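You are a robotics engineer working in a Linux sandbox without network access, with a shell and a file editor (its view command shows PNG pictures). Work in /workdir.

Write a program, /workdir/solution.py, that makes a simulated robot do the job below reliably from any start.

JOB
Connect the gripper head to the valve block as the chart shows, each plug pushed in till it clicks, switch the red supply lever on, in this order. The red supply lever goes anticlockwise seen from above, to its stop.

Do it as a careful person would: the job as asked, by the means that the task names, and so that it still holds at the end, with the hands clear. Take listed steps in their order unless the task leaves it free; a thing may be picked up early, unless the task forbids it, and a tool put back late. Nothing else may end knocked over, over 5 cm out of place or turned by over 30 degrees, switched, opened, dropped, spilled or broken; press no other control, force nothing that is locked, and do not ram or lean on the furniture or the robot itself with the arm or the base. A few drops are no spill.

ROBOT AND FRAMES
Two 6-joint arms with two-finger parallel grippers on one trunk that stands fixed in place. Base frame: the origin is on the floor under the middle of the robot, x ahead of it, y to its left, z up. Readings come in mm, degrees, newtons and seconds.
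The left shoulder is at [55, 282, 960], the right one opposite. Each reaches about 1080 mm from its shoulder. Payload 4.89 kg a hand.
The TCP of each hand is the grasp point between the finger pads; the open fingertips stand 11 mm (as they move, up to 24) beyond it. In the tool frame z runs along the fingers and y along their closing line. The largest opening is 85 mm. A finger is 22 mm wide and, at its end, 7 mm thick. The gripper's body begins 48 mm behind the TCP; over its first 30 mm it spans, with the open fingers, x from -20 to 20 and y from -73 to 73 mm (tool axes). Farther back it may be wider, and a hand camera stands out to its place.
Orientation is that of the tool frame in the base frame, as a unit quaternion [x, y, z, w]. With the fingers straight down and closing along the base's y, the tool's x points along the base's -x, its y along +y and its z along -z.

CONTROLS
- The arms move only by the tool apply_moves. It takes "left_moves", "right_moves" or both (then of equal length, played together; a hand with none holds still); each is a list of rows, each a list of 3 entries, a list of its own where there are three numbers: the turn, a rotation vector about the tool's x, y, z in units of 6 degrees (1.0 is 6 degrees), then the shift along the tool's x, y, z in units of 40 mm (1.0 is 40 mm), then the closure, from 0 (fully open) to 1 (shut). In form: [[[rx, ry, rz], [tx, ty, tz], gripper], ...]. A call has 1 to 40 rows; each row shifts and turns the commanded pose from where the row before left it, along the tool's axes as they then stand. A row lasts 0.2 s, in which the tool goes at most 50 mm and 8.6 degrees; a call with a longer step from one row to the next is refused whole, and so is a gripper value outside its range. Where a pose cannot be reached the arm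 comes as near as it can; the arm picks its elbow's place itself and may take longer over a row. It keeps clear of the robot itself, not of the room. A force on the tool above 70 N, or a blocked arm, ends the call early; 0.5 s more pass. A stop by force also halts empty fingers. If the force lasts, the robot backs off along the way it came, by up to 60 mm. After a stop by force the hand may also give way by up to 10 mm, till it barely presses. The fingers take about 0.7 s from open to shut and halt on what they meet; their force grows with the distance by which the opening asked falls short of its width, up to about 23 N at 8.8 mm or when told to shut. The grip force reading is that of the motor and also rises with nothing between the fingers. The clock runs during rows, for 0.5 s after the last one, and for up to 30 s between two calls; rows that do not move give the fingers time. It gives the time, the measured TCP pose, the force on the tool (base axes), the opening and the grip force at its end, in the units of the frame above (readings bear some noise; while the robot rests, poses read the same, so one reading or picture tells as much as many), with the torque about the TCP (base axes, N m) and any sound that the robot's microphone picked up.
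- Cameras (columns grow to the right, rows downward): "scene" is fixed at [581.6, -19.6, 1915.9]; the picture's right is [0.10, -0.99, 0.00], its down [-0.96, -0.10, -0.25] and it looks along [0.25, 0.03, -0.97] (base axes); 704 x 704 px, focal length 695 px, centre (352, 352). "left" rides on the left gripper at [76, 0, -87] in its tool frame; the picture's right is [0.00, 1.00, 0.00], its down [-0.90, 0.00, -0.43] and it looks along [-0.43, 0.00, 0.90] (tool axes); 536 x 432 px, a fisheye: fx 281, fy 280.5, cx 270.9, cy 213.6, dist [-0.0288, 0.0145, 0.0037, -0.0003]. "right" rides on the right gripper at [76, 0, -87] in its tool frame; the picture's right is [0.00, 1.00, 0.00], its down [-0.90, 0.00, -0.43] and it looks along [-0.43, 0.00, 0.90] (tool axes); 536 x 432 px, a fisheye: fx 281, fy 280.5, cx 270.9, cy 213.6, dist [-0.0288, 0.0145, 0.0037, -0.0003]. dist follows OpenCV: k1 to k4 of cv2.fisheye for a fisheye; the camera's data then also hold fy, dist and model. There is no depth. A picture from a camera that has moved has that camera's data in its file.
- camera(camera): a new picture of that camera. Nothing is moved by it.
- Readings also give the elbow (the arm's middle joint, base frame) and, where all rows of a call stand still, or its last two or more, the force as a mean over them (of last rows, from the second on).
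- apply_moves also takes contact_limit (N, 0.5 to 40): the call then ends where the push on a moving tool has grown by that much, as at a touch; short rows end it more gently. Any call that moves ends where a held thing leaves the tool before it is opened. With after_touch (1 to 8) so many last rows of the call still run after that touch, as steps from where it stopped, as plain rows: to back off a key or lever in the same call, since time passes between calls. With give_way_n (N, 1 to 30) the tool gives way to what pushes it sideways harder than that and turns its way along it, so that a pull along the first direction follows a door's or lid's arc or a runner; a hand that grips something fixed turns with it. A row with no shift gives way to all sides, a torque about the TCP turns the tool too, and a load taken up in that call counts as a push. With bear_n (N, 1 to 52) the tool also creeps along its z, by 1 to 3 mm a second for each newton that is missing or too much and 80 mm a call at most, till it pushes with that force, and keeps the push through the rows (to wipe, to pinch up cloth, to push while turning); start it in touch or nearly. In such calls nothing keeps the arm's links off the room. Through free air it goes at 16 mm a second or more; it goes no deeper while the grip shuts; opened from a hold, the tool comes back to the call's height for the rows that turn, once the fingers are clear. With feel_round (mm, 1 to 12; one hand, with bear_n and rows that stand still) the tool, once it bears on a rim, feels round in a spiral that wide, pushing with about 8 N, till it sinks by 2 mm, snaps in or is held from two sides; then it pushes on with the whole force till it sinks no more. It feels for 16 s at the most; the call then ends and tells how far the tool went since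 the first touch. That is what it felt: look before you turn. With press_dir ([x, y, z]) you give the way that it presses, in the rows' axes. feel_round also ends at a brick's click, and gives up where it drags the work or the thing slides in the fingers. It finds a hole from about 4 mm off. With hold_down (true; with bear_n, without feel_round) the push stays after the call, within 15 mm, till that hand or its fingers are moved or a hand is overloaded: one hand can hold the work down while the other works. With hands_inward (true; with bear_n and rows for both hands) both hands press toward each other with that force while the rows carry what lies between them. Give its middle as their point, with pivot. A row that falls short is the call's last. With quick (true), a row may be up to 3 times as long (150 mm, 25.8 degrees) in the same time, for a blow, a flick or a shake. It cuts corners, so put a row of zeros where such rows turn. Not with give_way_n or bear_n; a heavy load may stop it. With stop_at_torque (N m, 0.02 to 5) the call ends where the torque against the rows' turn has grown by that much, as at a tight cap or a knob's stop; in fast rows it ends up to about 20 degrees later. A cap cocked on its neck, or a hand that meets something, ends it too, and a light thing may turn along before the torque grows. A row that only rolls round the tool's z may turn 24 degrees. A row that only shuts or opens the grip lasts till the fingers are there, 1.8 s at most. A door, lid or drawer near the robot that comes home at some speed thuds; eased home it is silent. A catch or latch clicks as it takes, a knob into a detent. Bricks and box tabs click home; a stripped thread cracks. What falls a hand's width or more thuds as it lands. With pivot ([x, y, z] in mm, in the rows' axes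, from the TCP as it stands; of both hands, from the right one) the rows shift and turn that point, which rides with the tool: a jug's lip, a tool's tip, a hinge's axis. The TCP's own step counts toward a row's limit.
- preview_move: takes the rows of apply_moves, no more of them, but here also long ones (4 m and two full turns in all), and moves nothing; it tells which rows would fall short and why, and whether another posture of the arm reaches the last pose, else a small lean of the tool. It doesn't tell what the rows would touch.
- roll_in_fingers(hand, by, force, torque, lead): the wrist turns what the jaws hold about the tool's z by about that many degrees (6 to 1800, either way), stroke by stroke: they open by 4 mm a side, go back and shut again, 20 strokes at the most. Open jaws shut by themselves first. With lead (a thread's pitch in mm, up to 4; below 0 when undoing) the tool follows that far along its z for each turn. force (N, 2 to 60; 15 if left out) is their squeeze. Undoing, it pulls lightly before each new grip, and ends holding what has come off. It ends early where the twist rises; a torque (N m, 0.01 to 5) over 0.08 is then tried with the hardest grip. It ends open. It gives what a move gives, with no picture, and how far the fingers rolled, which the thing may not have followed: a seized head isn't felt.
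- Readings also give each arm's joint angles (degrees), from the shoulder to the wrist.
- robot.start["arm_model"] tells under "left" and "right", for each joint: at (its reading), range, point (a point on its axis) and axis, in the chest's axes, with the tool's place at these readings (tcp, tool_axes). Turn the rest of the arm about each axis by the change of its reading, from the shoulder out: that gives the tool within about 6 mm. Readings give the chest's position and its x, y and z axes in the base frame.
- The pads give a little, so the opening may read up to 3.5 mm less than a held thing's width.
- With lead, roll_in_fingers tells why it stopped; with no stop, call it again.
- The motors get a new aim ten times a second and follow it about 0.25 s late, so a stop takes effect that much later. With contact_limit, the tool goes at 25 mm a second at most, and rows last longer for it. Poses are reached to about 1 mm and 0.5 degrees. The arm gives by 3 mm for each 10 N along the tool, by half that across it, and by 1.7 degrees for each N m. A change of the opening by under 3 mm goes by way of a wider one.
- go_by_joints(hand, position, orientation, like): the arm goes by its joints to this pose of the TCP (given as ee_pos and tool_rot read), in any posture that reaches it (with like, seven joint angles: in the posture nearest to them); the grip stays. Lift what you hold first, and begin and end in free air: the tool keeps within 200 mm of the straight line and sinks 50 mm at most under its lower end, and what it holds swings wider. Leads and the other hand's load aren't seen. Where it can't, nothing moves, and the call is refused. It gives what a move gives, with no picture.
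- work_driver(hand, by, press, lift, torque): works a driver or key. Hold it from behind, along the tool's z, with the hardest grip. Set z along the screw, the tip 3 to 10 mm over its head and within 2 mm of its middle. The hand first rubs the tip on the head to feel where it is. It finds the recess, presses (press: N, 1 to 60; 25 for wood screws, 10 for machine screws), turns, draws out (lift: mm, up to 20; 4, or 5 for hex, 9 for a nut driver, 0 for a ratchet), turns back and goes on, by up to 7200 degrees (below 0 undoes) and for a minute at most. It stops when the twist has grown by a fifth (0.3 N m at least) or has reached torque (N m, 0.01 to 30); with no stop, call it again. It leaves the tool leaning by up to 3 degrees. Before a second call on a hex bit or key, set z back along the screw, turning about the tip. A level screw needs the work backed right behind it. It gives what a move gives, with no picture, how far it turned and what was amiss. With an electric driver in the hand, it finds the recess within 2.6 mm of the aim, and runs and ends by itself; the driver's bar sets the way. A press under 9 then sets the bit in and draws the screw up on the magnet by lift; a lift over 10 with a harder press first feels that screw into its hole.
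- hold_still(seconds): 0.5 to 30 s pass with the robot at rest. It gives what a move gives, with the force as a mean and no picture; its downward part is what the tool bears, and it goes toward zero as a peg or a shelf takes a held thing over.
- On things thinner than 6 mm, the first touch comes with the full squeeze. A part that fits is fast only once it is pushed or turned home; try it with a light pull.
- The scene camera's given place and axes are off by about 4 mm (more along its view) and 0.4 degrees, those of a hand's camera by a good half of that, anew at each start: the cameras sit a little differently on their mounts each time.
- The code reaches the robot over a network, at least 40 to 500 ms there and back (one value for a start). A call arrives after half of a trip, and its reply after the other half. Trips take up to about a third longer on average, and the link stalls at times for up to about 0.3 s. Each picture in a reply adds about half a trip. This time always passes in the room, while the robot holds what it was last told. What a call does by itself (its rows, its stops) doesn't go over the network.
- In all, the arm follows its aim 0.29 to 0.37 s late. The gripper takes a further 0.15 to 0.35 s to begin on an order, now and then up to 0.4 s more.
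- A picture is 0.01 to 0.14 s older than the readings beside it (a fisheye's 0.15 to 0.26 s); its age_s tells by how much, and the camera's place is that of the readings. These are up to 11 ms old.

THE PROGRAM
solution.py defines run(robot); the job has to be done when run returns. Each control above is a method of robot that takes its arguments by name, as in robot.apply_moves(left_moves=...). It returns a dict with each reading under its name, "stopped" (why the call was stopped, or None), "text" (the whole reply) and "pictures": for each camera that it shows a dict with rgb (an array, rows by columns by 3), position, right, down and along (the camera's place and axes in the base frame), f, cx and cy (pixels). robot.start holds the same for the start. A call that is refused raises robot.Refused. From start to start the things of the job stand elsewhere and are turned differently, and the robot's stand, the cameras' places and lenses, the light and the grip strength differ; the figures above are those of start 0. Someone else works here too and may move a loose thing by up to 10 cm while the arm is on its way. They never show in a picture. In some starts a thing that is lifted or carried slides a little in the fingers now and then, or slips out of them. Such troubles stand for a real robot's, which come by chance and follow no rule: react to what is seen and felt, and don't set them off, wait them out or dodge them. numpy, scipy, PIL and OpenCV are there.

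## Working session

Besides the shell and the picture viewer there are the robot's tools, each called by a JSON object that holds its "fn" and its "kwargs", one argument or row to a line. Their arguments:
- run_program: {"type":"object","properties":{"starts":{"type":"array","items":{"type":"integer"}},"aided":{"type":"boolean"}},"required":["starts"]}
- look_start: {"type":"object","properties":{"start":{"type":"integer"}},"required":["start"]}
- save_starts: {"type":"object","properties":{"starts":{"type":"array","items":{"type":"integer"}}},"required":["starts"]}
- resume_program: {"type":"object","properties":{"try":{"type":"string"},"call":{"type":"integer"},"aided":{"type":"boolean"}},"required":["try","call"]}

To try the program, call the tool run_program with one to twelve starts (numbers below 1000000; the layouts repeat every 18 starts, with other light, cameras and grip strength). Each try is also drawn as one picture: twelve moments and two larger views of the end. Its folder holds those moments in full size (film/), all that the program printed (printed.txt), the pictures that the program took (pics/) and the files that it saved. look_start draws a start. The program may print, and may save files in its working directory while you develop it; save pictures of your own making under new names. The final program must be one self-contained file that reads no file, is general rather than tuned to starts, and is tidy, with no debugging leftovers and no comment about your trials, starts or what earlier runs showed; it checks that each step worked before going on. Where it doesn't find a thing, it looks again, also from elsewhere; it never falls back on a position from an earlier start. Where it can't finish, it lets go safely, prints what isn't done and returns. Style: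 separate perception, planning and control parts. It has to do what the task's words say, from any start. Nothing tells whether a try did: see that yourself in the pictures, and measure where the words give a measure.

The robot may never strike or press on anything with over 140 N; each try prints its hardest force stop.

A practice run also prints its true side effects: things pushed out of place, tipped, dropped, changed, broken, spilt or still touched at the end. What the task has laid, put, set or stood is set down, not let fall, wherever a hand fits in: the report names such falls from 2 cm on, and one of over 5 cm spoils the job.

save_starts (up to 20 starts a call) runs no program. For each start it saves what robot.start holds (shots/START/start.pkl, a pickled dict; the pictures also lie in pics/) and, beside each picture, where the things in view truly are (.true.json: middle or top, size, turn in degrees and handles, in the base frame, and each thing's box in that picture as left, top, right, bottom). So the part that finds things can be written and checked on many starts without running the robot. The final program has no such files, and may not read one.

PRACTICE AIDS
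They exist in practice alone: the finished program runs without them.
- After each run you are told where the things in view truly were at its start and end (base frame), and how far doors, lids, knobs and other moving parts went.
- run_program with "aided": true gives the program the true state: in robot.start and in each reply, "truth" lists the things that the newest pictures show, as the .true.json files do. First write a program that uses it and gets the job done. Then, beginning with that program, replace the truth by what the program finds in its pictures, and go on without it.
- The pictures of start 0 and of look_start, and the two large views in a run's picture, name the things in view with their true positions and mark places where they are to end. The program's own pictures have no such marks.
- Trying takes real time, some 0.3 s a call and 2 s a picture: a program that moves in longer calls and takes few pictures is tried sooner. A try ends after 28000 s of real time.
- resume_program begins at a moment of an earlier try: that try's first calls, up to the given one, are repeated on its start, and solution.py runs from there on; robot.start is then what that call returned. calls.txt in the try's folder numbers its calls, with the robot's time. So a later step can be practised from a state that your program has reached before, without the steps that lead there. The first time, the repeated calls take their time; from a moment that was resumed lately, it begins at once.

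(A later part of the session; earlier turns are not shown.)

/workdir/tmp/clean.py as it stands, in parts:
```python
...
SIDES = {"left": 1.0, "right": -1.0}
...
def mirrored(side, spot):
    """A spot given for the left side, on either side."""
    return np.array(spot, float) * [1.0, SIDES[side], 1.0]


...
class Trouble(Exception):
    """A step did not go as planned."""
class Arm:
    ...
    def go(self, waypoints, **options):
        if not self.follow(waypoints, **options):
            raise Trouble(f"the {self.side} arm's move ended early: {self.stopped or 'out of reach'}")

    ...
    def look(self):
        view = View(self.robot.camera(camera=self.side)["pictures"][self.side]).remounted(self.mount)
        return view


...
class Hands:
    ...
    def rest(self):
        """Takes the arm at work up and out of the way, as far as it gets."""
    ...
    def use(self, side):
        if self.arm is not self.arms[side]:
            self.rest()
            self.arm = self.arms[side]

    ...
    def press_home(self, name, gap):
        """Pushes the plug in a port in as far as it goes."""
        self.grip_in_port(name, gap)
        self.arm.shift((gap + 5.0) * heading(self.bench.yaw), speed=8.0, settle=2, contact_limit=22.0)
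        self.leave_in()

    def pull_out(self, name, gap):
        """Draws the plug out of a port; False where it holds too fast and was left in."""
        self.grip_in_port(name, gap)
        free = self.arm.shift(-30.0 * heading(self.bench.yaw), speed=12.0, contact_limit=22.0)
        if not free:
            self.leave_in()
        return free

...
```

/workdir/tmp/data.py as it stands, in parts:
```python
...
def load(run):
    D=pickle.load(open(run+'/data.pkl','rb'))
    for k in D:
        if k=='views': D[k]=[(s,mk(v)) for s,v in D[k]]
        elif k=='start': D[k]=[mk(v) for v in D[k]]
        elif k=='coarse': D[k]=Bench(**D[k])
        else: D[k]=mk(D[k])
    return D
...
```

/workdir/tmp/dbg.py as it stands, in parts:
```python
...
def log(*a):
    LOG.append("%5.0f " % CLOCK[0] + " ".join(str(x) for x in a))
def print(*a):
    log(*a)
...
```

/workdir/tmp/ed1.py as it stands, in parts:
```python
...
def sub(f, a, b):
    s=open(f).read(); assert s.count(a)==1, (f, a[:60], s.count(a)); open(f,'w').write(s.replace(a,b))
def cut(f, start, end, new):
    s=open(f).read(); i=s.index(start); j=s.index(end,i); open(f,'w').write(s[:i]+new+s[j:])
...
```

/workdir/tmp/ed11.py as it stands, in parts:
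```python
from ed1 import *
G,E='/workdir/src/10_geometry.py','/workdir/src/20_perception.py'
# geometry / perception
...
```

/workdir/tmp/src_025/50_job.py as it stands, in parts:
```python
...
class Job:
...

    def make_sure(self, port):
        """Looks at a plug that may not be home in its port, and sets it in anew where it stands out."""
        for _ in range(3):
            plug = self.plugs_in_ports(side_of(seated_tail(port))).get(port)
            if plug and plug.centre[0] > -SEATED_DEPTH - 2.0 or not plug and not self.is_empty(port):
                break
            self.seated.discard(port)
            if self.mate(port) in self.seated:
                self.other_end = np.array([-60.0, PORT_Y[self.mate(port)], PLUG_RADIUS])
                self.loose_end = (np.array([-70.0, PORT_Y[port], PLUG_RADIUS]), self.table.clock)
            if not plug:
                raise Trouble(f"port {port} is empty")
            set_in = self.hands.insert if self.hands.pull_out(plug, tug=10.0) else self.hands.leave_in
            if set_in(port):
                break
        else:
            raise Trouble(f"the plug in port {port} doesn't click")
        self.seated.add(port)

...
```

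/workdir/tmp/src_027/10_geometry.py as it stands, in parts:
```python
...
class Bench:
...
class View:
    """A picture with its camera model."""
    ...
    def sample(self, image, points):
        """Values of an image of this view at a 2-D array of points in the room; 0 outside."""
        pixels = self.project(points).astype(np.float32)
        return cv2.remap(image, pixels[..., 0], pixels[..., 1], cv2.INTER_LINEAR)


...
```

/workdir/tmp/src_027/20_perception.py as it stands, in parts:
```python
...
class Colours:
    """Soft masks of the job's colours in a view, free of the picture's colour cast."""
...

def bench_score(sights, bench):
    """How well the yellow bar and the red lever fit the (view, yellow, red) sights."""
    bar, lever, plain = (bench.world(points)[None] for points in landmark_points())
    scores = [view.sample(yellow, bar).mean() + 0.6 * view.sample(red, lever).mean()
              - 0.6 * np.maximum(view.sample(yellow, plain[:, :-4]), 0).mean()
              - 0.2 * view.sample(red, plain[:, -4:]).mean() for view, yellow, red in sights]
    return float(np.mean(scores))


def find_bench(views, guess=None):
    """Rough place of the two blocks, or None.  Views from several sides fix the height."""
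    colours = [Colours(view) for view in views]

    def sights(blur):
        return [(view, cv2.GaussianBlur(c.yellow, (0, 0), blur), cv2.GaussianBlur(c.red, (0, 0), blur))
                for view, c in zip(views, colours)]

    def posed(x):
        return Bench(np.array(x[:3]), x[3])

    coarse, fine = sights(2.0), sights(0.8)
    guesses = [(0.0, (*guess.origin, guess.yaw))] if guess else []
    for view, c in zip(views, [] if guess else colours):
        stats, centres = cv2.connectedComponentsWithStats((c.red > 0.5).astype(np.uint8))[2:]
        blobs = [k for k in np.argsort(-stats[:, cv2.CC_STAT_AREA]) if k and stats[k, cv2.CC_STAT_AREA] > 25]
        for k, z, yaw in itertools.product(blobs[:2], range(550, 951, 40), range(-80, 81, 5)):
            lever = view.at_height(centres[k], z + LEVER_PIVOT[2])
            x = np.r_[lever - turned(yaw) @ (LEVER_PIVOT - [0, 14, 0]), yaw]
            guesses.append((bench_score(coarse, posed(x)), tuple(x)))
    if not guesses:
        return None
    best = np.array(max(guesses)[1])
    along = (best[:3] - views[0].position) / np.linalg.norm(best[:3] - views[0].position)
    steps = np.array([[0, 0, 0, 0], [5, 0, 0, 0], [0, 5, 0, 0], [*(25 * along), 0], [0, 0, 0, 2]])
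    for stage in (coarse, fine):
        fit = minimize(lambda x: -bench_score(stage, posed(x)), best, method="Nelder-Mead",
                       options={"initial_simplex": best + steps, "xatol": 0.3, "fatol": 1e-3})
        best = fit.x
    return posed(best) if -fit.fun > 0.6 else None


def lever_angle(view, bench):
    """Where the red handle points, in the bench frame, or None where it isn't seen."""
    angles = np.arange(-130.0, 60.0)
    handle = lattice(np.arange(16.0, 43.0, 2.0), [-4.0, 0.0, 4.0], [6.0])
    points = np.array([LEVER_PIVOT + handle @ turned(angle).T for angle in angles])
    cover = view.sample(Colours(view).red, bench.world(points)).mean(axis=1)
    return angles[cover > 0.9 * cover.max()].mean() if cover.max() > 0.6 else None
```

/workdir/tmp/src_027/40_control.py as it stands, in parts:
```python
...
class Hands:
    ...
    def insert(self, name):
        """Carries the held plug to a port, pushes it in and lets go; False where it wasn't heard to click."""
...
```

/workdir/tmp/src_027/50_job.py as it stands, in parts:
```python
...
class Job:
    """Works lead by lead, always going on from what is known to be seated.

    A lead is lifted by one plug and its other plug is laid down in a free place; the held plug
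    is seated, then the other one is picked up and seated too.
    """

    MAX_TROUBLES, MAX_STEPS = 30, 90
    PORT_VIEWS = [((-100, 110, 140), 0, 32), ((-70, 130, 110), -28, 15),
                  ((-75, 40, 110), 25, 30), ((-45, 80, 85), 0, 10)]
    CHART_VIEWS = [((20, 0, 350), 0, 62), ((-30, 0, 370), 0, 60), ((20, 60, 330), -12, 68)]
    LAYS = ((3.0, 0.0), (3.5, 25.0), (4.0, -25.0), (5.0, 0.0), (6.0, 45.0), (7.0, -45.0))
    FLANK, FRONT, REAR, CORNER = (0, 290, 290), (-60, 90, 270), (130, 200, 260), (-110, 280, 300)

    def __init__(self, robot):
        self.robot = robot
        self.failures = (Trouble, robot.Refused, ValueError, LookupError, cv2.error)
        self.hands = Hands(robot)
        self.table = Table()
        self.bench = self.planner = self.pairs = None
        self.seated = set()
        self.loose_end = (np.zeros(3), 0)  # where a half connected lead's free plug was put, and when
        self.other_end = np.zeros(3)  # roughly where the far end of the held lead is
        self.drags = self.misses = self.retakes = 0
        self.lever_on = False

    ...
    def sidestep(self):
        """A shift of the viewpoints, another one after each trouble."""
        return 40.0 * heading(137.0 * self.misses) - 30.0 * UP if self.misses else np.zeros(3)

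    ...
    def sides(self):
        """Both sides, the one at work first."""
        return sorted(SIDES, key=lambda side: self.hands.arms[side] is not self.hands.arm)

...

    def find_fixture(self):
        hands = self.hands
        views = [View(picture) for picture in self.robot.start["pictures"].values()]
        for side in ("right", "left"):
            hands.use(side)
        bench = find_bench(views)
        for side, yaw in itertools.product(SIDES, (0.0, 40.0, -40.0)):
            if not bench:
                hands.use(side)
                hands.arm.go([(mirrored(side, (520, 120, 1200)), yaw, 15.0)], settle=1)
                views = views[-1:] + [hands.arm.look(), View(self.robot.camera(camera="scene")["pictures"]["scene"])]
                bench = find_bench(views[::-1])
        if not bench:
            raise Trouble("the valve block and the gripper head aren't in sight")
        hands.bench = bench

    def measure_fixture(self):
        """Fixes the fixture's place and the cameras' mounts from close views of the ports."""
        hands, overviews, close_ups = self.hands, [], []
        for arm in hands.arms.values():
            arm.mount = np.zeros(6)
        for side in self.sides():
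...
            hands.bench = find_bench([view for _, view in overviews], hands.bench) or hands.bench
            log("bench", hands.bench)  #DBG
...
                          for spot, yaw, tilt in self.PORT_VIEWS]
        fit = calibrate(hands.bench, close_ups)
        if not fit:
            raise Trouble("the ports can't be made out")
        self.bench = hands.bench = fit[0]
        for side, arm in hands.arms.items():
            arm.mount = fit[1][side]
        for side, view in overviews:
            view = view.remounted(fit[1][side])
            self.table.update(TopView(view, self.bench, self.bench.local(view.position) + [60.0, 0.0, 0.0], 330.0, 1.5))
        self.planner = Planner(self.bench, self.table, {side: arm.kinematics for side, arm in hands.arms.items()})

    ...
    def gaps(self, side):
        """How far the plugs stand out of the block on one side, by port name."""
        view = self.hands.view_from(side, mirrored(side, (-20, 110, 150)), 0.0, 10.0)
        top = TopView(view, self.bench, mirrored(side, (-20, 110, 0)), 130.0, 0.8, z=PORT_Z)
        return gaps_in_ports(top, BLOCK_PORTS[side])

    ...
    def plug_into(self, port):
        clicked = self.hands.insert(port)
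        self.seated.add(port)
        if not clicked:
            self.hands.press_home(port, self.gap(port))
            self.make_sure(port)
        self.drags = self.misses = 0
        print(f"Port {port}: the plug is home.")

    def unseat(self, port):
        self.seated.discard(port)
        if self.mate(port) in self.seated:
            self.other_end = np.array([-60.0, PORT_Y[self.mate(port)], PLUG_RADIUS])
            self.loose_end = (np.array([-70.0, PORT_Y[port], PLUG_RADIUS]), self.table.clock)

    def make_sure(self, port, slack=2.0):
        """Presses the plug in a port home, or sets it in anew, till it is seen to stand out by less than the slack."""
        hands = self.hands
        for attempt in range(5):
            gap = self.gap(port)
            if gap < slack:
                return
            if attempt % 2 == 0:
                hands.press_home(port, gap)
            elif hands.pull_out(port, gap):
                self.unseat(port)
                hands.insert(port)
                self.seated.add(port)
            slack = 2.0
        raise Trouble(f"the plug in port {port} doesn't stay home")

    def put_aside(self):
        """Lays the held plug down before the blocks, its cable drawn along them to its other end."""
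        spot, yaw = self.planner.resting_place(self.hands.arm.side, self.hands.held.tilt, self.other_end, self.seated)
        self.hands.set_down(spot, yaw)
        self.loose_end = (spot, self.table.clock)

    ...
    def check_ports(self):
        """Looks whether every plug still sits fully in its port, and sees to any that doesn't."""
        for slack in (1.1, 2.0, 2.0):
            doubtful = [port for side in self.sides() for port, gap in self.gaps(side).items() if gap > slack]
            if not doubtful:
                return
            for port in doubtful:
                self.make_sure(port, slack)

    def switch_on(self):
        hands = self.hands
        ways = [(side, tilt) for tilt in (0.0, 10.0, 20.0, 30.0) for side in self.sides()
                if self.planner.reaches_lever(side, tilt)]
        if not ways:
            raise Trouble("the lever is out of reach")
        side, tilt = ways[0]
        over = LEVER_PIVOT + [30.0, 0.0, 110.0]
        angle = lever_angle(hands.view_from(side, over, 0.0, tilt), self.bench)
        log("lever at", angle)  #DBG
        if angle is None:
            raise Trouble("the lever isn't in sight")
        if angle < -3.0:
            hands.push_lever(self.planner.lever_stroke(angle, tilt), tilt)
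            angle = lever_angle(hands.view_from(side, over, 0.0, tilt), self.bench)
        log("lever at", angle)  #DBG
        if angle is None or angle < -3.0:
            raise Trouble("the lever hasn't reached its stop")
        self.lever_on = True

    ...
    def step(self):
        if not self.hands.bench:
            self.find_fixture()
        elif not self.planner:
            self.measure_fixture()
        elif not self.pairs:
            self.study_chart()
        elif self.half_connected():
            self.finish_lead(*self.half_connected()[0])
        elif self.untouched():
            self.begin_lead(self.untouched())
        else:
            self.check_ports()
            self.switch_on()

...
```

View /workdir/tmp/z.png

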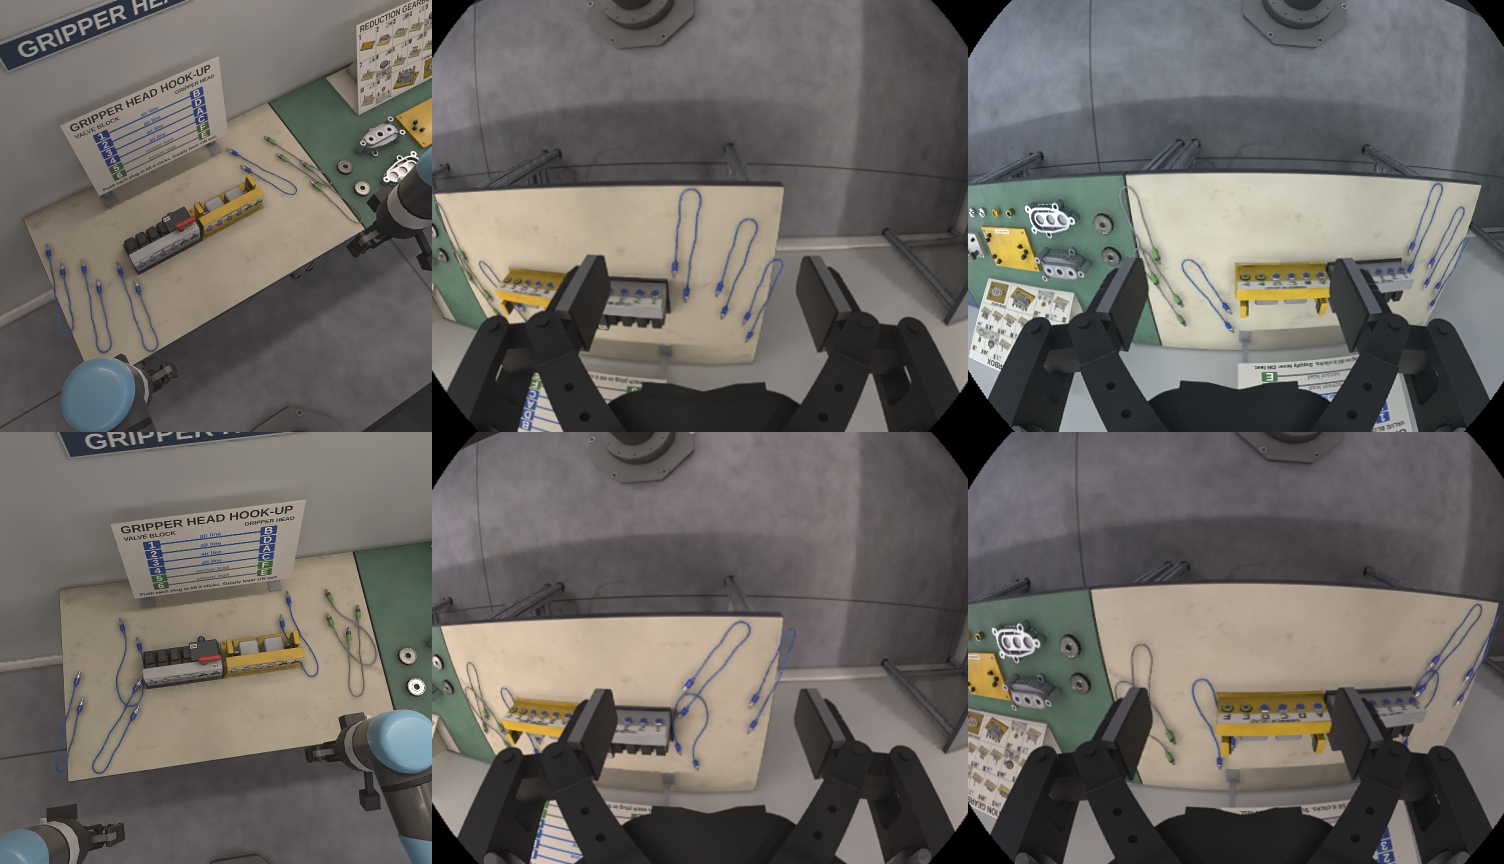

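```bash
cd /workdir && cat > tmp/fb.py <<'P'
import sys,pickle,glob,re,numpy as np,cv2,time
sys.path.insert(0,'/workdir'); import lib as m
m.log=lambda *a:None
np.set_printoptions(precision=2,suppress=True,linewidth=170)
TRUE={}
for f in glob.glob('/workdir/runs/02[67]_*/views.pkl'):
    s=int(re.search(r'start(\d+)',f)[1])
    if s%18 not in TRUE: TRUE[s%18]=pickle.load(open(f,'rb'))['bench']
pickle.dump(TRUE,open('/workdir/tmp/true_bench.pkl','wb'))
for d in sorted(glob.glob('/workdir/shots/*'),key=lambda d:int(d.split('/')[-1])):
    s=int(d.split('/')[-1]); st=pickle.load(open(d+'/start.pkl','rb'))
    views=[m.View(p) for p in st['pictures'].values()]
    t=m.Bench(**TRUE[s%18]); b=m.find_bench(views)
    sights=[(v,cv2.GaussianBlur(c.yellow,(0,0),.8),cv2.GaussianBlur(c.red,(0,0),.8)) for v in views for c in [m.Colours(v)]]
    sc=lambda b:np.array([m.bench_score([x],b) for x in sights])
    print(s,'true',sc(t),*(('found',sc(b),np.round(np.r_[b.origin-t.origin,b.yaw-t.yaw])) if b else ('None',)),np.round(st['left_ee_pos'][2]),np.round(st['right_ee_pos'][2]))
print({k:np.r_[v['origin'],v['yaw']].round().tolist() for k,v in sorted(TRUE.items())})
P
python3 tmp/fb.py
```

```text
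0 true [1.26 1.38 0.77] found [1.52 1.43 0.83] [  7.   1. -11.   0.] 1134.0 1191.0
1 true [1.51 0.86 0.68] found [1.56 0.95 0.69] [-0. -3. -1.  2.] 1189.0 1111.0
2 true [1.3  1.24 0.7 ] found [1.5  1.28 0.61] [ 4.  3. -8.  1.] 1107.0 1171.0
3 true [0.86 1.47 1.16] found [1.46 1.39 1.16] [-10.  -1.   9.   1.] 1187.0 1160.0
4 true [1.24 1.5  0.81] found [1.51 1.51 0.83] [  6.  -6. -10.   0.] 1182.0 1162.0
5 true [1.51 0.83 1.48] found [1.55 0.91 1.48] [ 0. -2.  2.  1.] 1099.0 1139.0
6 true [1.32 1.21 0.7 ] found [1.58 1.23 0.73] [ 6.  1. -8.  1.] 1160.0 1166.0
7 true [1.   0.8  0.64] found [1.55 0.83 0.56] [-12. -14.   7.   1.] 1186.0 1095.0
8 true [1.48 1.41 1.5 ] found [1.49 1.4  1.52] [-0. -0. -2.  0.] 1107.0 1108.0
9 true [1.17 1.34 0.7 ] found [1.37 1.34 0.7 ] [-5. -6.  1.  1.] 1120.0 1105.0
10 true [1.43 0.79 0.8 ] found [1.54 0.84 0.76] [ 1.  4. -1.  1.] 1195.0 1155.0
11 true [1.54 1.14 0.53] found [1.58 1.19 0.62] [ 1.  4. -3.  0.] 1181.0 1200.0
12 true [1.55 1.15 0.9 ] found [1.56 1.17 0.92] [ 2. -1. -3.  0.] 1108.0 1165.0
13 true [1.22 1.45 0.62] found [1.52 1.45 0.66] [-5.  5.  1.  0.] 1120.0 1200.0
14 true [1.03 0.52 1.01] found [1.57 0.72 0.99] [  7. -10.  -6.   1.] 1099.0 1190.0
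15 true [1.54 1.4  0.72] found [1.58 1.5  0.72] [ 1. -2. -6.  0.] 1193.0 1162.0
16 true [1.26 0.82 1.25] found [1.44 0.87 1.35] [ 5.  1. -7.  1.] 1174.0 1124.0
17 true [1.41 1.41 0.68] found [1.53 1.46 0.7 ] [ 5.  0. -7.  1.] 1164.0 1197.0
7209 true [1.38 0.92 0.75] found [1.49 0.79 0.47] [  68.  -17. -177.    0.] 1127.0 1172.0
18015 true [1.48 0.98 0.79] found [1.52 0.81 0.66] [  33.    2. -130.   -0.] 1143.0 1097.0
100001 true [0.94 1.06 0.77] found [1.38 1.12 0.47] [  6.   4. -10.   1.] 1130.0 1114.0
100002 true [1.48 1.49 0.84] found [1.58 1.53 0.86] [ 4.  3. -5.  1.] 1160.0 1201.0
100003 true [1.43 1.51 0.81] found [1.57 1.5  0.99] [-3. -0. -2.  1.] 1161.0 1174.0
100004 true [1.36 1.06 0.94] found [1.55 1.09 0.91] [-2. -6.  1. -0.] 1125.0 1100.0
100005 true [1.47 1.4  0.75] found [1.57 1.38 0.75] [ 1. -6. -2.  0.] 1201.0 1177.0
100006 true [1.07 1.04 1.16] found [1.28 1.02 1.1 ] [-2. -2. -0.  1.] 1103.0 1174.0
100007 true [1.42 1.06 1.49] found [1.48 1.14 1.42] [ 3. -3. -5. -0.] 1116.0 1142.0
100008 true [1.44 0.84 0.92] found [1.58 0.92 0.9 ] [-4.  3.  0.  1.] 1134.0 1152.0
100009 true [1.43 0.96 0.84] found [1.52 0.77 0.72] [  48.  -18. -143.    1.] 1130.0 1157.0
100010 true [1.15 0.94 1.03] found [1.43 0.98 0.93] [ 3.  3. -6.  0.] 1176.0 1154.0
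100011 true [1.54 1.18 0.71] found [1.49 0.88 0.56] [  30.    9. -137.    1.] 1166.0 1175.0
100012 true [1.1  1.42 0.69] found [1.54 1.39 0.7 ] [-8.  2.  6. -0.] 1185.0 1149.0
100013 true [1.34 1.18 0.89] found [1.48 1.21 0.92] [-4.  3.  5.  1.] 1185.0 1111.0
100014 true [1.53 1.18 0.94] found [1.57 1.25 0.95] [-0.  2. -3.  0.] 1187.0 1134.0
100015 true [1.4  0.94 0.8 ] found [1.57 0.96 0.92] [  6.  -1. -10.   0.] 1178.0 1198.0
100016 true [1.47 0.92 0.7 ] found [1.5  0.89 0.55] [  29.   12. -125.   -1.] 1197.0 1096.0
100017 true [1.12 1.   0.77] found [1.58 0.93 0.93] [ 6.  2. -3.  1.] 1164.0 1094.0
100018 true [1.13 1.51 1.01] found [1.51 1.51 0.92] [ 6.  0. -8.  1.] 1166.0 1201.0
{0: [812.0, -31.0, 730.0, 0.0], 1: [862.0, -129.0, 730.0, -0.0], 2: [737.0, -84.0, 730.0, 45.0], 3: [813.0, -30.0, 729.0, -0.0], 4: [813.0, -30.0, 730.0, -0.0], 5: [812.0, -131.0, 729.0, 0.0], 6: [812.0, -30.0, 729.0, 0.0], 7: [863.0, 19.0, 730.0, 0.0], 8: [813.0, -30.0, 730.0, 0.0], 9: [813.0, -30.0, 730.0, 0.0], 10: [862.0, 70.0, 729.0, 0.0], 11: [738.0, -84.0, 730.0, 45.0], 12: [862.0, -30.0, 729.0, -0.0], 13: [813.0, 19.0, 728.0, -0.0], 14: [862.0, 70.0, 729.0, 0.0], 15: [813.0, -30.0, 730.0, -0.0], 16: [737.0, -83.0, 729.0, 45.0], 17: [863.0, -131.0, 729.0, 0.0]}
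```

```bash
cd /workdir/tmp && cat > ed13.py <<'P'
from ed1 import *
G,E='/workdir/src/10_geometry.py','/workdir/src/20_perception.py'
sub(E,'''def bench_score(sights, bench):
    """How well the yellow bar and the red lever fit the (view, yellow, red) sights."""''','''def bench_scores(sights, bench):
    """How well the yellow bar and the red lever fit each (view, yellow, red) sight; above 1 it takes both."""''')
cut(E,'    scores = [view.sample(yellow, bar)','def find_bench','''    return np.array([view.sample(yellow, bar).mean() + 0.6 * view.sample(red, lever).mean()
                     - 0.6 * view.sample(yellow, plain[:, :-4]).mean() - 0.2 * view.sample(red, plain[:, -4:]).mean()
                     for view, yellow, red in sights])


''')
sub(E,'''"""Rough place of the two blocks, or None.  Views from several sides fix the height."""''','''"""Rough place of the two blocks; None unless two views agree on it, since one alone doesn't fix the height."""''')
sub(E,'guesses.append((bench_score(coarse, posed(x)), tuple(x)))','guesses.append((bench_scores(coarse, posed(x)).mean(), tuple(x)))')
cut(E,'        fit = minimize(lambda x: -bench_score','def lever_angle','''        best = minimize(lambda x: -bench_scores(stage, posed(x)).mean(), best, method="Nelder-Mead",
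                        options={"initial_simplex": best + steps, "xatol": 0.3, "fatol": 1e-3}).x
    log("   scores", bench_scores(fine, posed(best)) * 10, best)  #DBG
    return posed(best) if np.sum(bench_scores(fine, posed(best)) > 1.15) >= 2 else None


''')
cut(J,'    def find_fixture(self):','    def measure_fixture','''    def find_fixture(self):
        """Finds the two blocks, with the hands kept as high as they rest."""
        hands, views = self.hands, [View(self.robot.start["pictures"]["scene"])]
        for side, (yaw, tilt) in itertools.product(self.sides(), ()):
            pass
        hands.bench = bench

''')
cut(J,'    def find_fixture(self):','    def measure_fixture','''    def find_fixture(self):
        """Finds the two blocks from high above, with both hands and the scene camera."""
        hands, views = self.hands, [View(self.robot.start["pictures"]["scene"])]
        for yaw, tilt in self.LOOKOUT_TURNS:
            for side in self.sides():
                hands.use(side)
                hands.arm.mount = np.zeros(6)
                hands.arm.go([(mirrored(side, self.LOOKOUT) + self.sidestep(), SIDES[side] * yaw, tilt)], settle=1)
                views.append(hands.arm.look())
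            hands.bench = find_bench(views[-4:])
            if hands.bench:
                return
        raise Trouble("the valve block and the gripper head aren't in sight")

''')
sub(J,'''        for arm in hands.arms.values():
            arm.mount = np.zeros(6)
''','')
sub(J,'''    PORT_VIEWS = [''','''    LOOKOUT, LOOKOUT_TURNS = (520.0, 200.0, 1220.0), ((-10.0, 35.0), (-35.0, 25.0), (25.0, 25.0))
    PORT_VIEWS = [''')
sub(J,'''        if not self.hands.bench:
            self.find_fixture()
        elif not self.planner:
            self.measure_fixture()
''','''        if not self.planner:
            self.find_fixture()
            self.measure_fixture()
''')
sub(J,'''            self.hands.press_home(port, self.gap(port))
            self.make_sure(port)
''','''            self.make_sure(port)
''')
cut(J,'    def make_sure(self, port','    def put_aside','''    def make_sure(self, port):
        """Presses the plug in a port home, or else sets it in anew, till it is seen to sit fully in."""
        hands, gap = self.hands, self.gap(port)
        for attempt in range(5):
            if attempt % 2 == 0:
                hands.press_home(port, gap)
            elif hands.pull_out(port, gap):
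                self.unseat(port)
                hands.insert(port)
                self.seated.add(port)
            gap = self.gap(port)
            if gap < self.SURE_GAP:
                return
        raise Trouble(f"the plug in port {port} doesn't stay home")

''')
cut(J,'        for slack in (1.1, 2.0, 2.0):','    def switch_on','''        for _ in range(4):
            doubtful = [port for side in self.sides() for port, gap in self.gaps(side).items()
                        if (self.SURE_GAP < gap < np.inf if port in self.doubted else gap > self.DOUBTFUL_GAP)]
            if not doubtful:
                return
            for port in doubtful:
                self.doubted.add(port)
                self.make_sure(port)
        raise Trouble("the plugs don't all stay home")

''')
sub(J,'''    MAX_TROUBLES, MAX_STEPS = 30, 90
''','''    MAX_TROUBLES, MAX_STEPS = 30, 90
    DOUBTFUL_GAP, SURE_GAP = 1.0, 2.0
''')
sub(J,'        self.seated = set()\n','        self.seated, self.doubted = set(), set()\n')
P
python3 ed13.py && cd .. && cat > tmp/head.py <<'P'

_step = Job.step
def st(self):
    if self.pairs: self.lever_on = True
    else: _step(self)
Job.step = st
P
./build.sh tmp/dbg.py tmp/head.py && cat src/[0-9]*.py | grep -v '#DBG' > tmp/clean.py && python3 tmp/lint.py tmp/clean.py x; sed -n '/def find_fixture/,/def study_chart/p' src/50_job.py
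```

```text
undefined []
1877 lines; 0 over 120; 120 max
    def find_fixture(self):
        """Finds the two blocks from high above, with both hands and the scene camera."""
        hands, views = self.hands, [View(self.robot.start["pictures"]["scene"])]
        for yaw, tilt in self.LOOKOUT_TURNS:
            for side in self.sides():
                hands.use(side)
                hands.arm.mount = np.zeros(6)
                hands.arm.go([(mirrored(side, self.LOOKOUT) + self.sidestep(), SIDES[side] * yaw, tilt)], settle=1)
                views.append(hands.arm.look())
            hands.bench = find_bench(views[-4:])
            if hands.bench:
                return
        raise Trouble("the valve block and the gripper head aren't in sight")

    def measure_fixture(self):
        """Fixes the fixture's place and the cameras' mounts from close views of the ports."""
        hands, overviews, close_ups = self.hands, [], []
        for side in self.sides():
            overviews += [(side, hands.view_from(side, mirrored(side, spot))) for spot in (self.FLANK, self.FRONT)]
            hands.bench = find_bench([view for _, view in overviews], hands.bench) or hands.bench
            log("bench", hands.bench)  #DBG
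            close_ups += [(side, hands.view_from(side, mirrored(side, spot), SIDES[side] * yaw, tilt, direct=True))
                          for spot, yaw, tilt in self.PORT_VIEWS]
        fit = calibrate(hands.bench, close_ups)
        if not fit:
            raise Trouble("the ports can't be made out")
        self.bench = hands.bench = fit[0]
        for side, arm in hands.arms.items():
            arm.mount = fit[1][side]
        for side, view in overviews:
            view = view.remounted(fit[1][side])
            self.table.update(TopView(view, self.bench, self.bench.local(view.position) + [60.0, 0.0, 0.0], 330.0, 1.5))
        self.planner = Planner(self.bench, self.table, {side: arm.kinematics for side, arm in hands.arms.items()})

    def study_chart(self):
```

```bash
cd /workdir; ls; ls src tmp runs | head -120; cat build.sh; wc -l src/*; cat tmp/head.py; cat tmp/dbg.py
```

```text
build.sh
lib.py
pics
runs
shots
solution.py
src
start0
tmp
runs:
002_start0
003_start0
004_start0
005_start0
006_start1
006_start10
006_start13
006_start16
006_start2
006_start7
007_start0
007_start10
007_start13
007_start2
008_start0
008_start1
008_start10
008_start16
008_start2
008_start7
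009_start16
009_start3
013_start11
013_start4
013_start5
013_start6
013_start8
013_start9
014_start4
015_start4
016_start4
017_start12
017_start13
017_start14
017_start15
017_start17
017_start4
017_start6
018_start18
018_start19
018_start20
018_start21
018_start23
018_start25
018_start26
018_start27
018_start28
018_start29
018_start34
018_start35
019_start17
019_start29
019_start35
020_start17
020_start20
020_start21
021_start17
021_start19
021_start21
022_start36
022_start37
022_start39
022_start40
022_start42
022_start43
022_start46
022_start48
022_start49
022_start50
022_start51
022_start53
023_start42
024_start36
024_start43
024_start53
025_start53
026_start54
026_start55
026_start56
026_start57
026_start58
026_start59
026_start60
026_start61
026_start62
026_start63
026_start64
026_start65
027_start66
027_start67
027_start68
027_start69
027_start70
027_start71
027_start72
027_start73
027_start74
027_start75
027_start76
027_start77
028_start10811
028_start12612
028_start14413
028_start16214
028_start18015
028_start1806
028_start19816
028_start21617
028_start3607
028_start5408
028_start7209
028_start9010

src:
10_geometry.py
20_perception.py
21_ports.py
22_leads.py
23_trace.py
#!/bin/bash
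cd /workdir
cat src/[0-9]*.py > lib.py
cat lib.py "$@" > solution.py
  234 src/10_geometry.py
   94 src/20_perception.py
   59 src/21_ports.py
  295 src/22_leads.py
  102 src/23_trace.py
  258 src/30_planning.py
  446 src/40_control.py
  426 src/50_job.py
 1914 total

_step = Job.step
def st(self):
    if self.pairs: self.lever_on = True
    else: _step(self)
Job.step = st


np.set_printoptions(precision=1, suppress=True, linewidth=200)
CLOCK, VIEWS, LOG = [0.0], [], []
_print = print
def log(*a):
    LOG.append("%5.0f " % CLOCK[0] + " ".join(str(x) for x in a))
def print(*a):
    log(*a)
def run(robot):
    import pickle, traceback
    job = Job(robot)
    job.MAX_TROUBLES, job.MAX_STEPS = 16, 50
    try:
        job.run()
    except Exception:
        log(traceback.format_exc()); _print(traceback.format_exc()[-200:])
    open('log.txt', 'w').write("\n".join(LOG) + "\n")
    pickle.dump({'bench': job.bench and vars(job.bench), 'views': [(t, s, w, vars(v)) for t, s, w, v in VIEWS]}, open('views.pkl', 'wb'))
    _print(CLOCK[0], sum('Trouble' in l for l in LOG), LOG[-1][-90:])
```

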